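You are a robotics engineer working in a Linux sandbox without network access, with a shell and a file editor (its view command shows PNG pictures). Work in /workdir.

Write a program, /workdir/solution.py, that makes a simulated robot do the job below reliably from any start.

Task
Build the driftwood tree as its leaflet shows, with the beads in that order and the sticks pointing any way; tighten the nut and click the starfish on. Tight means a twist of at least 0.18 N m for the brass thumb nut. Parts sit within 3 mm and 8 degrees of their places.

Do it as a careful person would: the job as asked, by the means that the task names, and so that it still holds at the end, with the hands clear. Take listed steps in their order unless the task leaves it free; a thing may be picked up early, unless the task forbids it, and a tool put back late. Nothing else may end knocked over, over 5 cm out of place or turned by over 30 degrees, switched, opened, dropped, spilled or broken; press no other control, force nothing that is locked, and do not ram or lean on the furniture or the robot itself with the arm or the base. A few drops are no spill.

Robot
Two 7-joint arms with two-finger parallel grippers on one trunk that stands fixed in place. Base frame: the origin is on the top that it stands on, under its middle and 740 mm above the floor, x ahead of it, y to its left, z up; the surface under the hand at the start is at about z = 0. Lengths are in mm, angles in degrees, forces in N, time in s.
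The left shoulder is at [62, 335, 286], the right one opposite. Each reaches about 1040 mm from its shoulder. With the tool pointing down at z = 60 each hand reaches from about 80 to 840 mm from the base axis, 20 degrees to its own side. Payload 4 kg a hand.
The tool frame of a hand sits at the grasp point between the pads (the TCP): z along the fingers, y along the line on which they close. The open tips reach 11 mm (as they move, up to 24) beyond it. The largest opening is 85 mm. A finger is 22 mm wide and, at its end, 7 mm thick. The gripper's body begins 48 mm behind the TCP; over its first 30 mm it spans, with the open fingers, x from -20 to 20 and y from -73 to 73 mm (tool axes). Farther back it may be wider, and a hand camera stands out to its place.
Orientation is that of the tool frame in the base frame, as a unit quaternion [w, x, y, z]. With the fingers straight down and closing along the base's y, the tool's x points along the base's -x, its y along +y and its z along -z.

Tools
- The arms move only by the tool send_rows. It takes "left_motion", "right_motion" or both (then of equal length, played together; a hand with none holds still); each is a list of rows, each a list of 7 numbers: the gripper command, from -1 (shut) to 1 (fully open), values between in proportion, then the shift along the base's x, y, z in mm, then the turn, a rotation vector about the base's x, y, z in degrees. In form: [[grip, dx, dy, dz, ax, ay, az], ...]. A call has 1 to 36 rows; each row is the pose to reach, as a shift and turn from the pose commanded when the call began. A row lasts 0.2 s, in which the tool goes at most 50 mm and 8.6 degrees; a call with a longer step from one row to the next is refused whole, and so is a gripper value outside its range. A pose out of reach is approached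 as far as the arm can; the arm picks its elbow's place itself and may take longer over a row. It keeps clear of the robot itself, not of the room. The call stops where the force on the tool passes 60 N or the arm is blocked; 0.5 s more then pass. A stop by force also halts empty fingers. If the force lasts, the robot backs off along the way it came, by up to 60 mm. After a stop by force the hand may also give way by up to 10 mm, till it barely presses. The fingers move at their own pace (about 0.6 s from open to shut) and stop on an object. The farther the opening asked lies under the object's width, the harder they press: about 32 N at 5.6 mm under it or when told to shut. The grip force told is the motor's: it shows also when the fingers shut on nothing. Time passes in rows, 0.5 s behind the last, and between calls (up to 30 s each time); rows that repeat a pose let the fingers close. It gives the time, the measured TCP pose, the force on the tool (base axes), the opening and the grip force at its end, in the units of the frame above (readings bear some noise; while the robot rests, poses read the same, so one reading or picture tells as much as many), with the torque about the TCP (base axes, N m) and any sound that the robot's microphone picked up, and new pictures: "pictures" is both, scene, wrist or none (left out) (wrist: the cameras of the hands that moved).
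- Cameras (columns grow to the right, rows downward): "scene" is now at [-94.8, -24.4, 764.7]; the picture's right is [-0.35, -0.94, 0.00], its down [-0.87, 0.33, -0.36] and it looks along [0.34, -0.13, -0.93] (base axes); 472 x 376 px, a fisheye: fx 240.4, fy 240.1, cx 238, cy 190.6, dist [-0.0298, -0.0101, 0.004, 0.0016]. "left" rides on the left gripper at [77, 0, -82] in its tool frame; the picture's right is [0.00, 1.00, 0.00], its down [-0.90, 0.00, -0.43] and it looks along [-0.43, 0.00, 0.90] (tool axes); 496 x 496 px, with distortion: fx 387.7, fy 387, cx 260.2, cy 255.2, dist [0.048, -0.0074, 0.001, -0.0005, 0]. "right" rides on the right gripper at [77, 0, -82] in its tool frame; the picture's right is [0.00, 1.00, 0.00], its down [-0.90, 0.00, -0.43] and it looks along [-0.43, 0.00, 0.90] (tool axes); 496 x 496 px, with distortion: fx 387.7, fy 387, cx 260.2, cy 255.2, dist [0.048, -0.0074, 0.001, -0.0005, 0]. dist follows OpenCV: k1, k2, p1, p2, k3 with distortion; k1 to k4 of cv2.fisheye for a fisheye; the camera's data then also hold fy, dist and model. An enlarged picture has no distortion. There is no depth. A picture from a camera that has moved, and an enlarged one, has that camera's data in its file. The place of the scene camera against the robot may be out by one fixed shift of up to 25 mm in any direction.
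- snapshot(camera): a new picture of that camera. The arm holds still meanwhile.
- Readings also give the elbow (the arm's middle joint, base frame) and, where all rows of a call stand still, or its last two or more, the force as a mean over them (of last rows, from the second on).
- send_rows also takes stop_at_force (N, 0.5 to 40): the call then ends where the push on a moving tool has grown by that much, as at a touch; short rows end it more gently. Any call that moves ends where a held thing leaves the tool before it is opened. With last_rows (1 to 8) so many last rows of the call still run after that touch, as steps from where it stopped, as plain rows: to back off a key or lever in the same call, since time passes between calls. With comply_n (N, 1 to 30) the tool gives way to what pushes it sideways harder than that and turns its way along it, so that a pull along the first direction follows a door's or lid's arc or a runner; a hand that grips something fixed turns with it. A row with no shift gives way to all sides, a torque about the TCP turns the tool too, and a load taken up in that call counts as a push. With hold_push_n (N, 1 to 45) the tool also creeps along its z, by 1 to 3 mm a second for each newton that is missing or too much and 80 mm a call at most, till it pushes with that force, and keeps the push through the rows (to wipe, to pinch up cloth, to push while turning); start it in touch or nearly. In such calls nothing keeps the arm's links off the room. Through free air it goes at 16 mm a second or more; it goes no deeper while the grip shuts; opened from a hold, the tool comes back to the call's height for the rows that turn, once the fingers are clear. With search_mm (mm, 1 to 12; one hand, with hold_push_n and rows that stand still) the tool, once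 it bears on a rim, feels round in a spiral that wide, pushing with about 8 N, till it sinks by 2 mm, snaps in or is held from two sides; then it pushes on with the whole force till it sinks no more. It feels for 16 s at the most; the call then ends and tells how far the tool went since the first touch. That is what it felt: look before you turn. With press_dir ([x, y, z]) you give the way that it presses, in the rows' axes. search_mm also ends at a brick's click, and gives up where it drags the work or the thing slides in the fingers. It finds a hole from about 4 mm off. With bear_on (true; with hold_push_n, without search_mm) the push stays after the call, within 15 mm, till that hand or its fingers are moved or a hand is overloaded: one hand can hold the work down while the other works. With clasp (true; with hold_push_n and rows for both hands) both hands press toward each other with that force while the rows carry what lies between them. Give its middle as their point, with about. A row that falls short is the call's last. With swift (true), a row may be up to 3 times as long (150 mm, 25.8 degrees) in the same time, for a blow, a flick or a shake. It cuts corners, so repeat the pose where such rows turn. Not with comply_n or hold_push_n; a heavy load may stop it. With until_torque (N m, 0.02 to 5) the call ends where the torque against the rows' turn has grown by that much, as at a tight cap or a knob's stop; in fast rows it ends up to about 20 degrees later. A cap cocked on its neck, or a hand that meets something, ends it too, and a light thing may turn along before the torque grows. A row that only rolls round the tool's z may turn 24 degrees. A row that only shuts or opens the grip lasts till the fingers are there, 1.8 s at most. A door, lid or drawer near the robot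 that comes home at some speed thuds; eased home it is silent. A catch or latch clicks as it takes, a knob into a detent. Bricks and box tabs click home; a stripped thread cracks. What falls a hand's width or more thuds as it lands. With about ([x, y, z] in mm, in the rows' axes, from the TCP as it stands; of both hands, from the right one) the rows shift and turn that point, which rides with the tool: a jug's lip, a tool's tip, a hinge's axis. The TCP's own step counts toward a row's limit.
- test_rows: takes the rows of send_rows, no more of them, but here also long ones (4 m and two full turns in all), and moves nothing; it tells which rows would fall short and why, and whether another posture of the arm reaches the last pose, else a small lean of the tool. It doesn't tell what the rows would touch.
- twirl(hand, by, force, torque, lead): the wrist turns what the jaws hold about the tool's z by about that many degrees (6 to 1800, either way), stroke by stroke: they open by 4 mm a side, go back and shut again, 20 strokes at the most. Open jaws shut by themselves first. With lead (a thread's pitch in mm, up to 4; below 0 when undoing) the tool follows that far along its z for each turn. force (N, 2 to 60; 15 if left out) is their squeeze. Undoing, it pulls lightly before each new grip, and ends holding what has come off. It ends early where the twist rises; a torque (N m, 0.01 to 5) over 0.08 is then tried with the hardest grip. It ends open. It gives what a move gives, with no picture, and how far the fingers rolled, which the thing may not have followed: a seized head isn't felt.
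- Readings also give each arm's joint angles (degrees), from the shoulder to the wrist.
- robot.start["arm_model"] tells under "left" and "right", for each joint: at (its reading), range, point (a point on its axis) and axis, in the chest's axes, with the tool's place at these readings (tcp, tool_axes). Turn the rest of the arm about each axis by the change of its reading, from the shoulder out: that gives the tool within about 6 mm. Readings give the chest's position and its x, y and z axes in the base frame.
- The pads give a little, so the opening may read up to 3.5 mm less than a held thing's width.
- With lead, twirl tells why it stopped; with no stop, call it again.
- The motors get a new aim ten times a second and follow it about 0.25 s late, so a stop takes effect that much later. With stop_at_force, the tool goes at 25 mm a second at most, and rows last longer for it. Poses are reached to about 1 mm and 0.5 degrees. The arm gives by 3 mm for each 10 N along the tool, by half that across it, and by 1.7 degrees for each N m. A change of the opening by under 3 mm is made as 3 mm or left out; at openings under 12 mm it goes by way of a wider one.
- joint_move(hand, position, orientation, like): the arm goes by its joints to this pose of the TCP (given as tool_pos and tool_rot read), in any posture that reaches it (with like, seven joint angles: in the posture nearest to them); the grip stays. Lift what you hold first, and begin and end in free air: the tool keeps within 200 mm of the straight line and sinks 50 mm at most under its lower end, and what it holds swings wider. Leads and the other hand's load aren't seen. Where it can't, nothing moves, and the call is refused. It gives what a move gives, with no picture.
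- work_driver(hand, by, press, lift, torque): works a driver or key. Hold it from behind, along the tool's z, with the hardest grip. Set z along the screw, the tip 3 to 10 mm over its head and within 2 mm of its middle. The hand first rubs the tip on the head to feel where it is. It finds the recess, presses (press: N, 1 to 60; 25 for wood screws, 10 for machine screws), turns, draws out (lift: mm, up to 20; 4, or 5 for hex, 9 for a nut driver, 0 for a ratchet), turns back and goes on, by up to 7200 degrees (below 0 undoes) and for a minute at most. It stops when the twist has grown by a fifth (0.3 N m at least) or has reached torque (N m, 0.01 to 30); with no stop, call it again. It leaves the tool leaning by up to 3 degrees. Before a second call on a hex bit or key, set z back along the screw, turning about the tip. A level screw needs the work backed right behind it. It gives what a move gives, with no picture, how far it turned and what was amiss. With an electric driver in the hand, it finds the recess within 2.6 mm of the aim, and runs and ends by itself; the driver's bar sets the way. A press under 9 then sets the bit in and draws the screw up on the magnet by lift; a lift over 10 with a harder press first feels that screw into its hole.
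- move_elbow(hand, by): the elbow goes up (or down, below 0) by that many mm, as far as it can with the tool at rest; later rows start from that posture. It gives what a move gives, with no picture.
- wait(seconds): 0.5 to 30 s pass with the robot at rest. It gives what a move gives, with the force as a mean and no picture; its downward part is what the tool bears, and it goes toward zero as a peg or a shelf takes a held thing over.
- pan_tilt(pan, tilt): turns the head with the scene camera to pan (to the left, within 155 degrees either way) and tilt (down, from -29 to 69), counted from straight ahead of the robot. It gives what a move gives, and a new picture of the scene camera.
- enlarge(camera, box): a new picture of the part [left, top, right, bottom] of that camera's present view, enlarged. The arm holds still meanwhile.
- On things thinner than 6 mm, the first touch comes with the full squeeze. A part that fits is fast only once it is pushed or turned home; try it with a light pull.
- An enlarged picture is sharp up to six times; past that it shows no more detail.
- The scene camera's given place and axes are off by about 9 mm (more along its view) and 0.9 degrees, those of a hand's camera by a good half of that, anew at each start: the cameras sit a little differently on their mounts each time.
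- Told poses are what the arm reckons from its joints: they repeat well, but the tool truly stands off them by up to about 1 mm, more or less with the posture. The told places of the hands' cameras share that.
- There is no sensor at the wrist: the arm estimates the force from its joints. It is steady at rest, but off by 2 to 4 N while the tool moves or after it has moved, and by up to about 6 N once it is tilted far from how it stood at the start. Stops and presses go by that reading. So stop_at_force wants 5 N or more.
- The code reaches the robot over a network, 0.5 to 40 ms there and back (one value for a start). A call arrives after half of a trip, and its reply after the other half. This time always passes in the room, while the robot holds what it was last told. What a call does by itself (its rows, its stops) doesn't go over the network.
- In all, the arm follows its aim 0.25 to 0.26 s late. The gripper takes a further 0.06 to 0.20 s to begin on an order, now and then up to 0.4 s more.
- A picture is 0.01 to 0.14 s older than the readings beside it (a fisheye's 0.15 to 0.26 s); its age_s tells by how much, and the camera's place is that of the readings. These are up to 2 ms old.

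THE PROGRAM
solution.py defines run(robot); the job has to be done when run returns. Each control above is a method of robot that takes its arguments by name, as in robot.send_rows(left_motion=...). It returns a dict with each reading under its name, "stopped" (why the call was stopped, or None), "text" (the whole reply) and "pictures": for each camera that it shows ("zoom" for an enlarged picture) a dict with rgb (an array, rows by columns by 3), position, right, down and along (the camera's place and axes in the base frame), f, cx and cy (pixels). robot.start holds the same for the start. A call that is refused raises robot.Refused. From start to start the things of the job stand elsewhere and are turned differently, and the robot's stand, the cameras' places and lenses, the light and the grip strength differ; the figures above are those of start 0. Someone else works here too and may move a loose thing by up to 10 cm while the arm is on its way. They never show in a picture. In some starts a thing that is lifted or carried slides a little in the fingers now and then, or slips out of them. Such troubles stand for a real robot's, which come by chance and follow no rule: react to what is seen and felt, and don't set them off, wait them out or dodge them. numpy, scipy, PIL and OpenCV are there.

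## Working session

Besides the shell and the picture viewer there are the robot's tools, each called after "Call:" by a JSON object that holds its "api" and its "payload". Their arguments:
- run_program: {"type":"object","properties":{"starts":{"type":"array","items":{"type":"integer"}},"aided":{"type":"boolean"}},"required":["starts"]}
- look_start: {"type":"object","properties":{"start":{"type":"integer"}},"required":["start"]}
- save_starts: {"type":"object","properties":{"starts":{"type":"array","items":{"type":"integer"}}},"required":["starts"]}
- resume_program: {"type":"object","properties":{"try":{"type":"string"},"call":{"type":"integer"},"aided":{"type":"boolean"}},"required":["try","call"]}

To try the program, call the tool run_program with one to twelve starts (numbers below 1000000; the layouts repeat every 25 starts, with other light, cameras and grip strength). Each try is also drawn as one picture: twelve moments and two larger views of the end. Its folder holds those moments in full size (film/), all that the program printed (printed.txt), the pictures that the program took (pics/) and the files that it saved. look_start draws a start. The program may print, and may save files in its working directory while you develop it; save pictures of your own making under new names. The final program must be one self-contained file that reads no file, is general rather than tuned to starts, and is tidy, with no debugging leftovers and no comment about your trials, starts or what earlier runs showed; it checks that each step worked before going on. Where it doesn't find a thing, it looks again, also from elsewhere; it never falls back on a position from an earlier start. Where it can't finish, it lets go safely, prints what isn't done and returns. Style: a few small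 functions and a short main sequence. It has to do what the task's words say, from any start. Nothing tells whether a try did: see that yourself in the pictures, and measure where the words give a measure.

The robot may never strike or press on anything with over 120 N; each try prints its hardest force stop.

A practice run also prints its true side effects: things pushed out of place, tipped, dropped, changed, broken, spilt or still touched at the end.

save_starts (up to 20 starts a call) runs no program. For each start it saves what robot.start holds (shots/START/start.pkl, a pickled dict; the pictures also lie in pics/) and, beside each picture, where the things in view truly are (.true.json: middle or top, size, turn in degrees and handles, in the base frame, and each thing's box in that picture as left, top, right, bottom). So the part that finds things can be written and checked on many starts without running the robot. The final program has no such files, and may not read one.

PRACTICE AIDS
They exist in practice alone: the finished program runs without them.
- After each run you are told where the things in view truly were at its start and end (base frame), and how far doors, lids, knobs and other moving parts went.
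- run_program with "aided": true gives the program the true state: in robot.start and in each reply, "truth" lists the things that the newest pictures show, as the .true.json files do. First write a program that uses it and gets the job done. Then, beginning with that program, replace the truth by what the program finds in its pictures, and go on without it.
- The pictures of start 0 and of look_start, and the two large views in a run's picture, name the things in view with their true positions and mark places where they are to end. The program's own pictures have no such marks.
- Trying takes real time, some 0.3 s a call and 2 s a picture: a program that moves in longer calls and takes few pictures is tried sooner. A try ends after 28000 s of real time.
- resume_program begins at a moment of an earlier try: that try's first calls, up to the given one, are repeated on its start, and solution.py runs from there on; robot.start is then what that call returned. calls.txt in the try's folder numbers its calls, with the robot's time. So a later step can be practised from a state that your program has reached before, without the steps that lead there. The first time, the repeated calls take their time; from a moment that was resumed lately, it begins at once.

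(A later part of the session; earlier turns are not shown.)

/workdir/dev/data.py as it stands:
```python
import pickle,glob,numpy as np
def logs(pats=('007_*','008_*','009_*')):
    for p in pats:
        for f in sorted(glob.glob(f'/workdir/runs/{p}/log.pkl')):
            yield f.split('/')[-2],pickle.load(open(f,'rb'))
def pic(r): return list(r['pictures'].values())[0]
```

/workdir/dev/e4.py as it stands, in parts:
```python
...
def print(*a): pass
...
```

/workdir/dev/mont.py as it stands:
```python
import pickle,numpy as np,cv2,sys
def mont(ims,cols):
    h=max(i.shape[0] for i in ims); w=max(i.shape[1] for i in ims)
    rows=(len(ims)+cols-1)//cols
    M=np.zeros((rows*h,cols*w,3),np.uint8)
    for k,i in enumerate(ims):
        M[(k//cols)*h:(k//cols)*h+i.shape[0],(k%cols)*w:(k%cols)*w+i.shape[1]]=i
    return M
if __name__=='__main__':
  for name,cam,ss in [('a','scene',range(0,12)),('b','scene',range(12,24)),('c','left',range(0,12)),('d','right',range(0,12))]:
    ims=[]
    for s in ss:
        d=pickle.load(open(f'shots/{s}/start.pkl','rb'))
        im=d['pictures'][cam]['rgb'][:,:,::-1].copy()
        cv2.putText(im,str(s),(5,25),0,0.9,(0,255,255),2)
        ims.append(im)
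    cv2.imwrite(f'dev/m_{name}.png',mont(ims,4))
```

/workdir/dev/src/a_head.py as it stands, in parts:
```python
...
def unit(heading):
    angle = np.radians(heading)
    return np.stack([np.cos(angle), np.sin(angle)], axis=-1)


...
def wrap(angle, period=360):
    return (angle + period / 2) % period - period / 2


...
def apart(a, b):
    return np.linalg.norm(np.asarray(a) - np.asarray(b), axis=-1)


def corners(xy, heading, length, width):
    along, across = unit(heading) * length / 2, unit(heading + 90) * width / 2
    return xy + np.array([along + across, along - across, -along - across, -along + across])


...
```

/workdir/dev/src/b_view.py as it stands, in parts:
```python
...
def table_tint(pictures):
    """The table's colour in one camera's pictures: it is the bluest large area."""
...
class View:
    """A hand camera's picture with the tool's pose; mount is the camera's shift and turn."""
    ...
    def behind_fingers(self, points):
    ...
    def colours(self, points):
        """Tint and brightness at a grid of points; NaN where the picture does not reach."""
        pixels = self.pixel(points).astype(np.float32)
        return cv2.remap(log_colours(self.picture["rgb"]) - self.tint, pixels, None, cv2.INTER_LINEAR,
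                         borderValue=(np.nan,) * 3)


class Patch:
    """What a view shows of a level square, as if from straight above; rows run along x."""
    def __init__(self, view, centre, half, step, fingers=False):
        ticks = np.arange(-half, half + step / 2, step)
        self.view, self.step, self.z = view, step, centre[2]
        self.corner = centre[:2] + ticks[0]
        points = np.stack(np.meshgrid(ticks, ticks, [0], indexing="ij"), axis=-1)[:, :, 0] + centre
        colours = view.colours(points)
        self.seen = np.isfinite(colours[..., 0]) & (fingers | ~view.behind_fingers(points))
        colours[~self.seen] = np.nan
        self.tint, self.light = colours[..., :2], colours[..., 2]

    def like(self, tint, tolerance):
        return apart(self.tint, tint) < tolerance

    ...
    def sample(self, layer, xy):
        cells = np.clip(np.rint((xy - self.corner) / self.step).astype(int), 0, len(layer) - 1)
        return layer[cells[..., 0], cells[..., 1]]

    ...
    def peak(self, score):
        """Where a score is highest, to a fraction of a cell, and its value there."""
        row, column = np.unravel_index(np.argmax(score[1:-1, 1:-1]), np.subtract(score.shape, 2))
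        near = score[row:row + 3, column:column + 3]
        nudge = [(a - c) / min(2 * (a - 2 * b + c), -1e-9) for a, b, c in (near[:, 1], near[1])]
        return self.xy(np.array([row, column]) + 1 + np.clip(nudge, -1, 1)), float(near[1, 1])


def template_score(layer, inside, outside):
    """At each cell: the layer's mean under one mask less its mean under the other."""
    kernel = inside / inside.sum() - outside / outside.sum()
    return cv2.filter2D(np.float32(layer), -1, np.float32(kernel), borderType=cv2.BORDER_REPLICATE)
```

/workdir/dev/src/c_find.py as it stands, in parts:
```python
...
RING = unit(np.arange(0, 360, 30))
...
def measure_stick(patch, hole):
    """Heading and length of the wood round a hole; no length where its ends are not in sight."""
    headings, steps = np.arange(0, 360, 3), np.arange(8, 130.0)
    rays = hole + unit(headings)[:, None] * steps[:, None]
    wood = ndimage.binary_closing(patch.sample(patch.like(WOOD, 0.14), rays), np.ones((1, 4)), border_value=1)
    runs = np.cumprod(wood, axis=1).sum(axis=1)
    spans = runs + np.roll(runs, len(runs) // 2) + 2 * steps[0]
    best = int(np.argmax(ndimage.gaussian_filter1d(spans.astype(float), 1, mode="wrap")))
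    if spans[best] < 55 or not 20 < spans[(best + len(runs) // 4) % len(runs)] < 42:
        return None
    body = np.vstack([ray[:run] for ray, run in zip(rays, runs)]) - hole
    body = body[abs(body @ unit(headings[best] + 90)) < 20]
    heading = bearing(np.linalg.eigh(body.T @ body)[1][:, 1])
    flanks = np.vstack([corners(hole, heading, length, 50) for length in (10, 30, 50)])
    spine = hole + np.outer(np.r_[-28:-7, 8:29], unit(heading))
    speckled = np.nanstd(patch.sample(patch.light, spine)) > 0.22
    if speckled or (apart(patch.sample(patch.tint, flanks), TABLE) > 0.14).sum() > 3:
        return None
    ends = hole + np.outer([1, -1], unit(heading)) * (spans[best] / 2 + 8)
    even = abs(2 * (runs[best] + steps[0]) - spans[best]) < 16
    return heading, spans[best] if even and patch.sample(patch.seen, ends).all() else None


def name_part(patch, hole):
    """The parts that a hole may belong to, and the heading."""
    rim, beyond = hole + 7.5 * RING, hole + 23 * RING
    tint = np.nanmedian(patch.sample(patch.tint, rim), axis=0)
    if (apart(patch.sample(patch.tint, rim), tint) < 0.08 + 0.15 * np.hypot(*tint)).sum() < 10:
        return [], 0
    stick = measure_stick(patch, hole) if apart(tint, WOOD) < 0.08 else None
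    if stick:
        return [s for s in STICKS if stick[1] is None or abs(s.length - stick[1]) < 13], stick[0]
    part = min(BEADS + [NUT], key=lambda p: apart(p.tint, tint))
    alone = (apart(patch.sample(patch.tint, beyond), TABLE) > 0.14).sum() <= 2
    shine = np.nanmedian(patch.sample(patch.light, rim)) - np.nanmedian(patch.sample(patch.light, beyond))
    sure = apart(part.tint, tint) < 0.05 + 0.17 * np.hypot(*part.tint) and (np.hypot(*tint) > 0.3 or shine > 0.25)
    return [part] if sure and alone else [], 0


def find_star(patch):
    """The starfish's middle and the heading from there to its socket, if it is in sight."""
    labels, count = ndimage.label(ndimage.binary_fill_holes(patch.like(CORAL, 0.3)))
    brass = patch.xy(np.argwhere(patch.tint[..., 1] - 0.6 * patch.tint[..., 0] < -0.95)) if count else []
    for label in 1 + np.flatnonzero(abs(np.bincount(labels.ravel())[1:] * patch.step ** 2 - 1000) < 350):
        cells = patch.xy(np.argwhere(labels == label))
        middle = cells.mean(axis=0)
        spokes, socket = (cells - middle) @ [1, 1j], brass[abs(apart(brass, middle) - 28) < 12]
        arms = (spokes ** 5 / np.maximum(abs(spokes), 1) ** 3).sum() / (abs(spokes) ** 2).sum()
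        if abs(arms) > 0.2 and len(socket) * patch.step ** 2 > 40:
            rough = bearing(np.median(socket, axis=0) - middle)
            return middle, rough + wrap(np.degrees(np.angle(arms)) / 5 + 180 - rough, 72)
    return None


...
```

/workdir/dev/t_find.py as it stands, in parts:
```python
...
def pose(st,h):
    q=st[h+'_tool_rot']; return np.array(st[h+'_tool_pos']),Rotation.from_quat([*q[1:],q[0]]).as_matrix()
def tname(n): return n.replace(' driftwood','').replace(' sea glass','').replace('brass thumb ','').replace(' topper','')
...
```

View /workdir/dev/m.png

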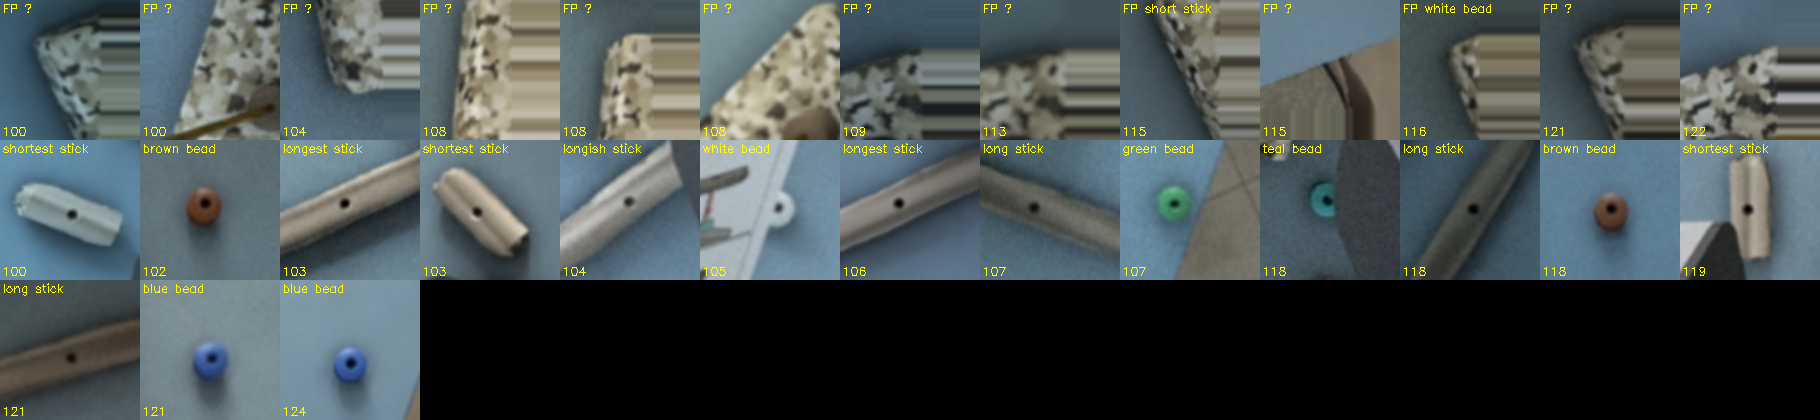

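```bash
cd /workdir && python3 - <<'E'
s=open('dev/src/c_find.py').read()
s=s.replace("""    if speckled or (apart(patch.sample(patch.tint, flanks), TABLE) > 0.14).sum() > 3:
        return None
""","""    if speckled or (apart(patch.sample(patch.tint, flanks), TABLE) < 0.14).sum() < 6:
        return None
""").replace("speckled = np.nanstd(patch.sample(patch.light, spine)) > 0.22","speckled = not np.std(patch.sample(patch.light, spine)) < 0.22")
old=s[s.index('def name_part'):s.index('def find_star')]
new='''def name_part(patch, hole):
    """The parts that a hole may belong to, and the heading."""
    rim, beyond = (patch.sample(patch.colours, hole + radius * RING) for radius in (7.5, 23))
    colour = np.median(rim, axis=0)
    tint, strength = colour[:2], np.hypot(*colour[:2])
    if not (apart(rim[:, :2], tint) < 0.08 + 0.2 * strength).sum() >= 9:
        return [], 0
    stick = measure_stick(patch, hole) if apart(tint, WOOD) < 0.08 else None
    if stick:
        return [s for s in STICKS if stick[1] is None or abs(s.length - stick[1]) < 13], stick[0]
    part, table = min(BEADS + [NUT], key=lambda p: apart(p.tint, tint)), apart(beyond[:, :2], TABLE) < 0.14
    joined = (apart(beyond * [1, 1, 0.3], colour * [1, 1, 0.3]) < 0.05 + 0.4 * strength) | (apart(beyond[:, :2], CORAL) < 0.25)
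    if table.sum() < 6 or (joined & ~table).sum() > 1 or apart(part.tint, tint) > 0.05 + 0.17 * strength:
        return [], 0
    return [part] if strength > 0.3 or colour[2] > np.median(beyond[table, 2]) + 0.25 else [], 0


'''
open('dev/src/c_find.py','w').write(s.replace(old,new))
s=open('dev/src/b_view.py').read()
s=s.replace("""        colours = view.colours(points)
        self.seen = np.isfinite(colours[..., 0]) & (fingers | ~view.behind_fingers(points))
        colours[~self.seen] = np.nan
        self.tint, self.light = colours[..., :2], colours[..., 2]
""","""        self.colours = view.colours(points)
        self.seen = np.isfinite(self.colours[..., 0]) & (fingers | ~view.behind_fingers(points))
        self.colours[~self.seen] = np.nan
        self.tint, self.light = self.colours[..., :2], self.colours[..., 2]
""")
open('dev/src/b_view.py','w').write(s)
E
cd dev && time python3 -W ignore t_find2.py
```

```text
visible 1001 FN 11 FP 39
real	0m31.499s
user	0m59.308s
sys	0m1.978s
```

View /workdir/dev/m.png

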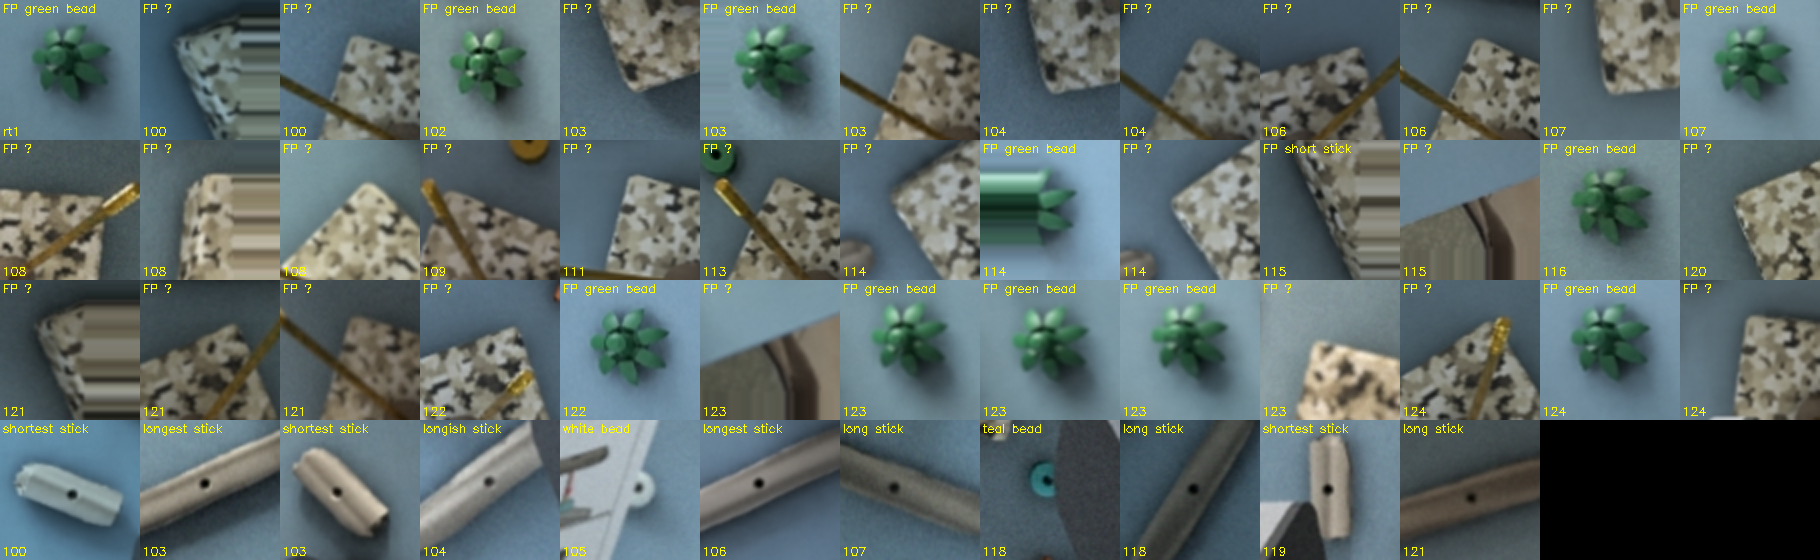

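```bash
cd /workdir && python3 - <<'E'
s=open('dev/src/c_find.py').read()
old=s[s.index('    flanks = '):s.index('    ends = hole')]
new='''    spine = hole + np.outer(np.r_[-28:-7, 8:29], unit(heading))
    flanks = spine + np.multiply.outer([[-27, -22, -17], [17, 22, 27]], unit(heading + 90))[:, :, None]
    free = patch.sample(patch.like(TABLE, 0.14), flanks).any(axis=1).mean(axis=1)
    if free.min() < 0.6 or not np.std(patch.sample(patch.light, spine)) < 0.22:
        return None
'''
s=s.replace(old,new)
old=s[s.index('def name_part'):s.index('def find_star')]
new='''def name_part(patch, hole):
    """The parts that a hole may belong to, and the heading."""
    rim = patch.sample(patch.colours, hole + 7.5 * RING)
    colour = np.median(rim, axis=0)
    tint, strength = colour[:2], np.hypot(*colour[:2])
    if not (apart(rim[:, :2], tint) < 0.08 + 0.2 * strength).sum() >= 9:
        return [], 0
    stick = measure_stick(patch, hole) if apart(tint, WOOD) < 0.08 else None
    if stick:
        return [s for s in STICKS if stick[1] is None or abs(s.length - stick[1]) < 13], stick[0]
    around = patch.sample(patch.colours, hole + np.vstack([radius * RING for radius in range(17, 30, 3)]))
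    part, table = min(BEADS + [NUT], key=lambda p: apart(p.tint, tint)), apart(around[:, :2], TABLE) < 0.14
    alike = apart(around * [1, 1, 0.3], colour * [1, 1, 0.3]) < 0.05 + 0.4 * strength
    joined = ~table & (alike | (apart(around[:, :2], CORAL) < 0.25))
    if table.mean() < 0.55 or joined.mean() > 0.09 or apart(part.tint, tint) > 0.05 + 0.17 * strength:
        return [], 0
    return [part] if strength > 0.3 or colour[2] > np.median(around[table, 2]) + 0.25 else [], 0


'''
open('dev/src/c_find.py','w').write(s.replace(old,new))
E
cd dev && time python3 -W ignore t_find2.py
```

```text
visible 1001 FN 12 FP 0
real	0m35.351s
user	1m7.388s
sys	0m1.848s
```

View /workdir/dev/m.png

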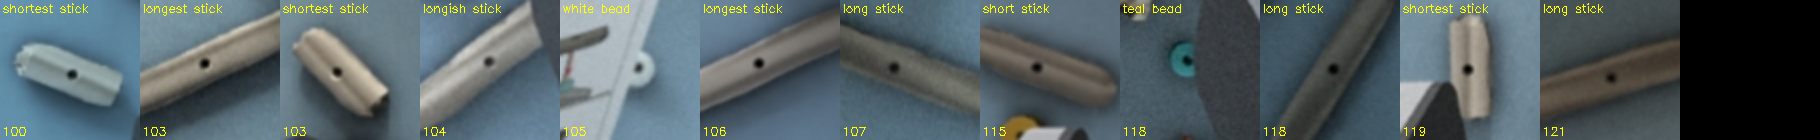

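```bash
cd /workdir && cat > dev/src/d_table.py <<'E'


# ---------------------------------------------------------------- finding the larger things

def overlay(views, z):
    return [Patch(view, np.array([400.0, -100.0, z]), 750, 3) for view in views]


def match_shape(patch, layer, headings, shape):
    """Score and place of the best fit; shape(along, across) gives the masks inside and outside."""
    offsets, fits = patch.offsets(250), []
    for heading in headings:
        xy, score = patch.peak(template_score(layer, *shape(offsets @ unit(heading), offsets @ unit(heading + 90))))
        fits.append((score, Place(xy, heading)))
    return max(fits, key=lambda fit: fit[0])


def find_foot(views):
    def square(along, across):
        out = np.maximum(abs(along), abs(across)) - FOOT_SIDE / 2
        return (out < 0) & (out > -35), (out > 3) & (out < 25)

    patches = overlay(views, FOOT_TOP)
    stone = sum(p.like(STONE, 0.15) for p in patches) / np.maximum(sum(p.seen for p in patches), 1)
    table = np.any([p.like(TABLE, 0.12) for p in patches], axis=0)
    score, place = match_shape(patches[0], np.where(table, 0, 0.5 + stone / 2), range(0, 90, 6), square)
    return place if score > 0.5 else None


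def find_leaflet_and_clutter(views):
    """The leaflet's place (or None), and the table's cells that something covers in every view."""
    def front_edge(along, across):
        out = np.maximum(-along, abs(across) - LEAFLET_WIDTH / 2)
        return (out < 0) & (along < 50), (out > 0) & (out < 20) & (along < 50)

    patches = overlay(views, 0)
    table = ndimage.binary_opening(np.any([p.like(TABLE, 0.13) for p in patches], axis=0), np.ones((3, 3)))
    labels, _ = ndimage.label(table)
    top = labels == 1 + np.argmax(np.bincount(labels.ravel())[1:])
    outline = cv2.fillConvexPoly(np.zeros(top.shape, np.uint8), cv2.convexHull(cv2.findNonZero(np.uint8(top))), 1)
    covered = ndimage.binary_opening((outline > 0) & ~table, np.ones((4, 4)))
    score, edge = match_shape(patches[0], covered, range(-24, 25, 2), front_edge)
    leaflet = Place(edge.xy + unit(edge.heading) * LEAFLET_DEPTH / 2, edge.heading)
    return leaflet if score > 0.6 else None, covered, score, outline
E
cat > dev/t_table.py <<'E'
from t_find import *
from mont import mont
from multiprocessing import Pool
exec(open('/workdir/dev/src/d_table.py').read())
def views_of(L):
    V=[]
    for h in('left','right'):
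        S=[(r,st) for t,r,st in L if t=='survey' and h in r['pictures']]
        tint=table_tint([pic(r) for r,_ in S])
        V+=[View(pic(r),pose(st,h),85,tint) for r,st in S]
    return V
def one(a):
    name,L=a
    T={tname(k):v for k,v in L[-1][1].items()}
    V=views_of(L)
    f=find_foot(V); lf,cov,sc,out=find_leaflet_and_clutter(V)
    tf=T['stone foot']; tl=T['driftwood tree leaflet']
    s='%s foot %s %s leaf %s %s %.2f'%(name,None if f is None else (f.xy-tf['centre'][:2]).round(),None if f is None else round(wrap(f.heading-tf['yaw'],90)),None if lf is None else (lf.xy-tl['centre'][:2]).round(),None if lf is None else round(wrap(lf.heading-tl['yaw']-90,180)),sc)
    im=np.dstack([out*80+cov*150]*3).astype(np.uint8)
    c=lambda xy:np.int32((np.array(xy)-[-350,-850])/3)[...,::-1]
    if f: cv2.polylines(im,[c(corners(f.xy,f.heading,125,125))],True,(0,0,255))
    if lf: cv2.polylines(im,[c(corners(lf.xy,lf.heading,193,420))],True,(0,255,0))
    return s,cv2.resize(im[::-1,::-1][60:440],None,fx=.63,fy=.63,interpolation=cv2.INTER_AREA)
if __name__=='__main__':
    R=Pool(2).map(one,list(logs()))
    for s,_ in R: print(s)
    cv2.imwrite('/workdir/dev/m.png',mont([i for _,i in R],6))
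E
cd dev && time python3 -W ignore t_table.py
```

```text
007_start1 foot [-3. -2.] -7 leaf [-1.  3.] -1 0.92
008_start100 foot [-1.  2.] -3 leaf [5. 0.] -1 0.95
008_start102 foot [2. 2.] 1 leaf [6. 4.] 0 0.97
008_start103 foot [0. 6.] 1 leaf [5. 4.] 0 0.98
008_start104 foot [6. 1.] 3 leaf [10. -0.] 0 0.98
008_start105 foot [-2. -3.] 5 leaf [ 2. -6.] -1 0.94
008_start106 foot [-2. -4.] 4 leaf [11. -1.] 1 0.93
008_start107 foot [-0.  6.] 2 leaf [2. 6.] 1 0.93
008_start108 foot [ 4. -5.] 1 leaf [10. -7.] 0 0.93
008_start109 foot [-4.  7.] 2 leaf [2. 7.] 0 1.00
008_start111 foot [3. 6.] 0 leaf [11.  6.] 1 0.92
009_start113 foot [-0.  6.] 6 leaf [12.  6.] 2 0.92
009_start114 foot [ 0. -2.] -3 leaf [6. 1.] 1 0.93
009_start115 foot [-3.  3.] 1 leaf [3. 4.] 0 0.99
009_start116 foot [5. 3.] -1 leaf [5. 0.] 1 0.99
009_start118 foot [4. 1.] 1 leaf [9. 2.] 0 0.94
009_start119 foot [ 3. -2.] -1 leaf [ 5. -6.] 0 0.95
009_start120 foot [-5. -4.] -2 leaf [ 4. -5.] 0 0.94
009_start121 foot [-3. -0.] -3 leaf [ 4. -0.] 0 0.92
009_start122 foot [2. 3.] 1 leaf [10.  4.] 0 1.00
009_start123 foot [ 3. -4.] 0 leaf [ 5. -2.] 0 0.96
009_start124 foot [-7. -6.] 0 leaf [ 1. -1.] 0 0.93
real	0m12.527s
user	0m19.644s
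sys	0m2.945s
```

View /workdir/dev/m.png

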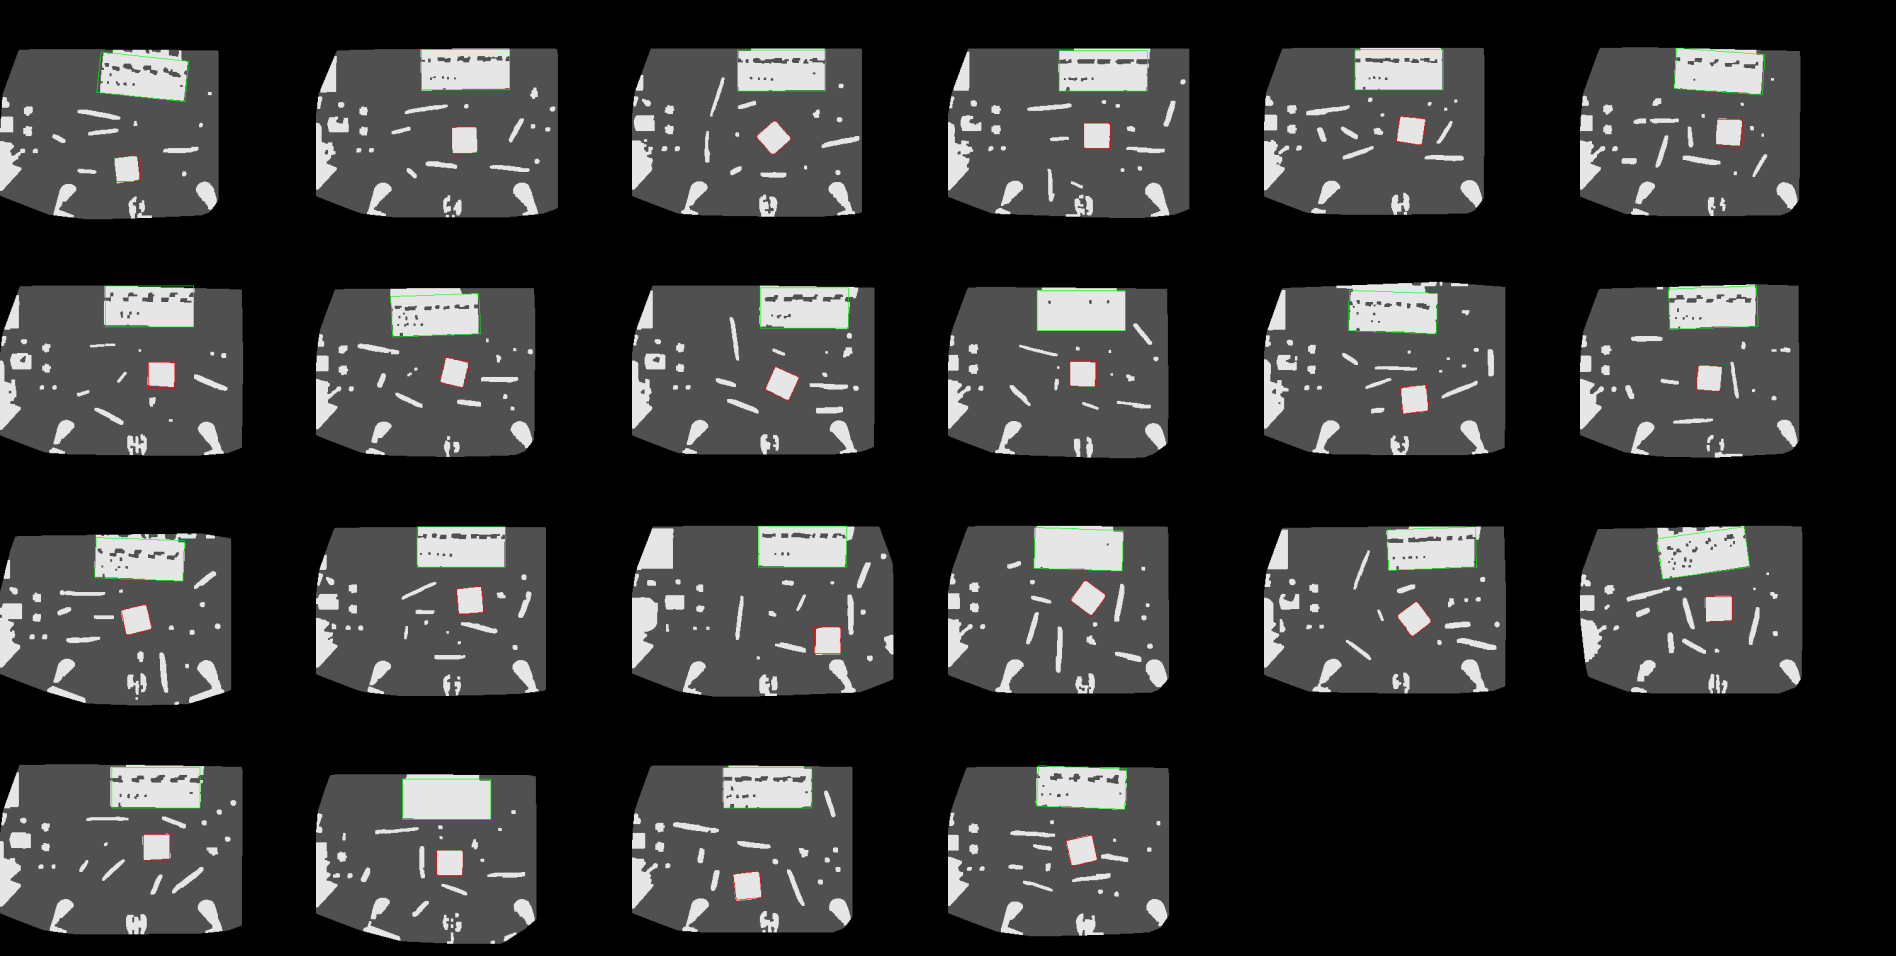

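```bash
cd /workdir && ls runs/009_start118/film runs/009_start118; python3 -c "
import cv2,glob
im=cv2.imread('runs/009_start118/film.png'); print(im.shape); cv2.imwrite('dev/m.png',im)"
```

```text
runs/009_start118:
calls.txt
film
film.png
log.pkl
pics
printed.txt
solution.py

runs/009_start118/film:
00_0s.png
01_8s.png
02_15s.png
03_21s.png
04_26s.png
05_32s.png
06_46s.png
07_54s.png
08_60s.png
09_66s.png
10_72s.png
11_72s.png
(1000, 1280, 3)
```

View /workdir/dev/m.png

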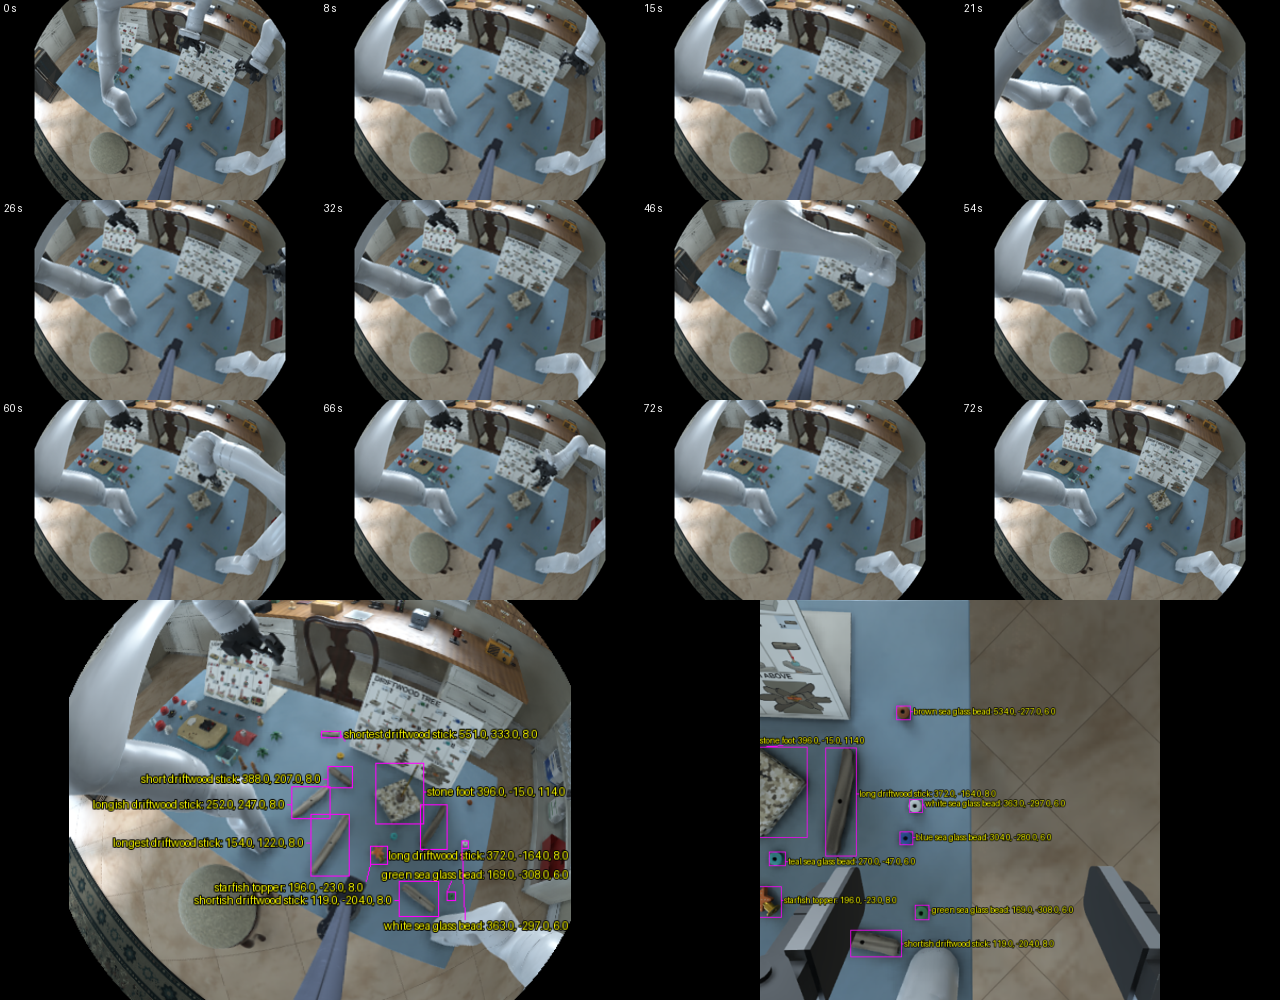

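```bash
cd /workdir
python3 - <<'E'
import pickle,glob,json
s=pickle.load(open('/workdir/shots/10/start.pkl','rb'))
print([k for k in s]); print(s['pictures']['left'].keys())
print(glob.glob('/workdir/shots/10/pics/*'))
t=json.load(open(glob.glob('/workdir/shots/10/pics/*scene.true.json')[0])); print(type(t)); 
tt=t['things'] if isinstance(t,dict) else t
for x in tt: print({k:v for k,v in x.items() if k!='box'})
E
```

```text
['stopped', 'text', 'time', 'left_tool_pos', 'left_tool_rot', 'left_wrist_force', 'left_ft_torque', 'left_gripper_width', 'left_grasp_force', 'left_joint angles', 'left_elbow', 'right_tool_pos', 'right_tool_rot', 'right_wrist_force', 'right_ft_torque', 'right_gripper_width', 'right_grasp_force', 'right_joint angles', 'right_elbow', 'chest position', 'chest axes', 'head pan, tilt', 'pictures', 'arm_model']
dict_keys(['position', 'right', 'down', 'along', 'f', 'cx', 'cy', 'fy', 'dist', 'model', 'age_s', 'rgb'])
['/workdir/shots/10/pics/000_scene.png', '/workdir/shots/10/pics/000_left.json', '/workdir/shots/10/pics/000_left.png', '/workdir/shots/10/pics/000_scene.json', '/workdir/shots/10/pics/000_scene.true.json', '/workdir/shots/10/pics/000_right.true.json', '/workdir/shots/10/pics/000_right.png', '/workdir/shots/10/pics/000_left.true.json', '/workdir/shots/10/pics/000_right.json']
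<class 'dict'>
{'name': 'stone foot', 'centre': [319.0, -389.0, 114.0], 'size': [125.0, 125.0, 227.0], 'yaw': -87.0, 'tilt': 0, 'foot_top_z': [0.0, 227.0]}
{'name': 'longest driftwood stick', 'centre': [475.0, -87.0, 8.0], 'size': [225.0, 28.0, 16.0], 'yaw': 54.0, 'tilt': 0, 'foot_top_z': [0.0, 16.0]}
{'name': 'green sea glass bead', 'centre': [347.0, -601.0, 6.0], 'size': [24.0, 24.0, 12.0], 'yaw': 132.0, 'tilt': 0, 'foot_top_z': [0.0, 12.0]}
{'name': 'long driftwood stick', 'centre': [143.0, -633.0, 8.0], 'size': [196.0, 28.0, 16.0], 'yaw': -154.0, 'tilt': 0, 'foot_top_z': [0.0, 16.0]}
{'name': 'blue sea glass bead', 'centre': [460.0, -415.0, 6.0], 'size': [24.0, 24.0, 12.0], 'yaw': 23.0, 'tilt': 0, 'foot_top_z': [0.0, 12.0]}
{'name': 'longish driftwood stick', 'centre': [256.0, -179.0, 8.0], 'size': [166.0, 30.0, 16.0], 'yaw': -86.0, 'tilt': 0, 'foot_top_z': [0.0, 16.0]}
{'name': 'white sea glass bead', 'centre': [386.0, -496.0, 6.0], 'size': [24.0, 24.0, 12.0], 'yaw': -26.0, 'tilt': 0, 'foot_top_z': [0.0, 12.0]}
{'name': 'brown sea glass bead', 'centre': [357.0, -667.0, 6.0], 'size': [24.0, 24.0, 12.0], 'yaw': 106.0, 'tilt': 0, 'foot_top_z': [0.0, 12.0]}
{'name': 'short driftwood stick', 'centre': [313.0, -151.0, 8.0], 'size': [106.0, 28.0, 16.0], 'yaw': -84.0, 'tilt': 0, 'foot_top_z': [0.0, 16.0]}
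{'name': 'teal sea glass bead', 'centre': [304.0, -519.0, 6.0], 'size': [24.0, 24.0, 12.0], 'yaw': -13.0, 'tilt': 0, 'foot_top_z': [0.0, 12.0]}
{'name': 'shortest driftwood stick', 'centre': [313.0, -22.0, 8.0], 'size': [75.0, 29.0, 16.0], 'yaw': 141.0, 'tilt': 0, 'foot_top_z': [0.0, 16.0]}
{'name': 'brass thumb nut', 'centre': [436.0, -335.0, 6.0], 'size': [27.0, 27.0, 11.0], 'yaw': 60.0, 'tilt': 0, 'foot_top_z': [0.0, 11.0]}
{'name': 'starfish topper', 'centre': [422.0, -248.0, 8.0], 'size': [53.0, 24.0, 62.0], 'yaw': 86.0, 'tilt': 97, 'foot_top_z': [-7.0, 24.0]}
{'name': 'driftwood tree leaflet', 'centre': [598.0, -437.0, 133.0], 'size': [420.0, 193.0, 265.0], 'yaw': -92.0, 'tilt': 0, 'foot_top_z': [0.0, 265.0]}
{'name': 'palm crown', 'centre': [445.0, 119.0, 15.0], 'size': [53.0, 55.0, 29.0], 'yaw': -90.0, 'tilt': 0, 'foot_top_z': [0.0, 29.0]}
{'name': 'palm crown', 'centre': [350.0, 119.0, 15.0], 'size': [53.0, 55.0, 29.0], 'yaw': -90.0, 'tilt': 0, 'foot_top_z': [0.0, 29.0]}
```

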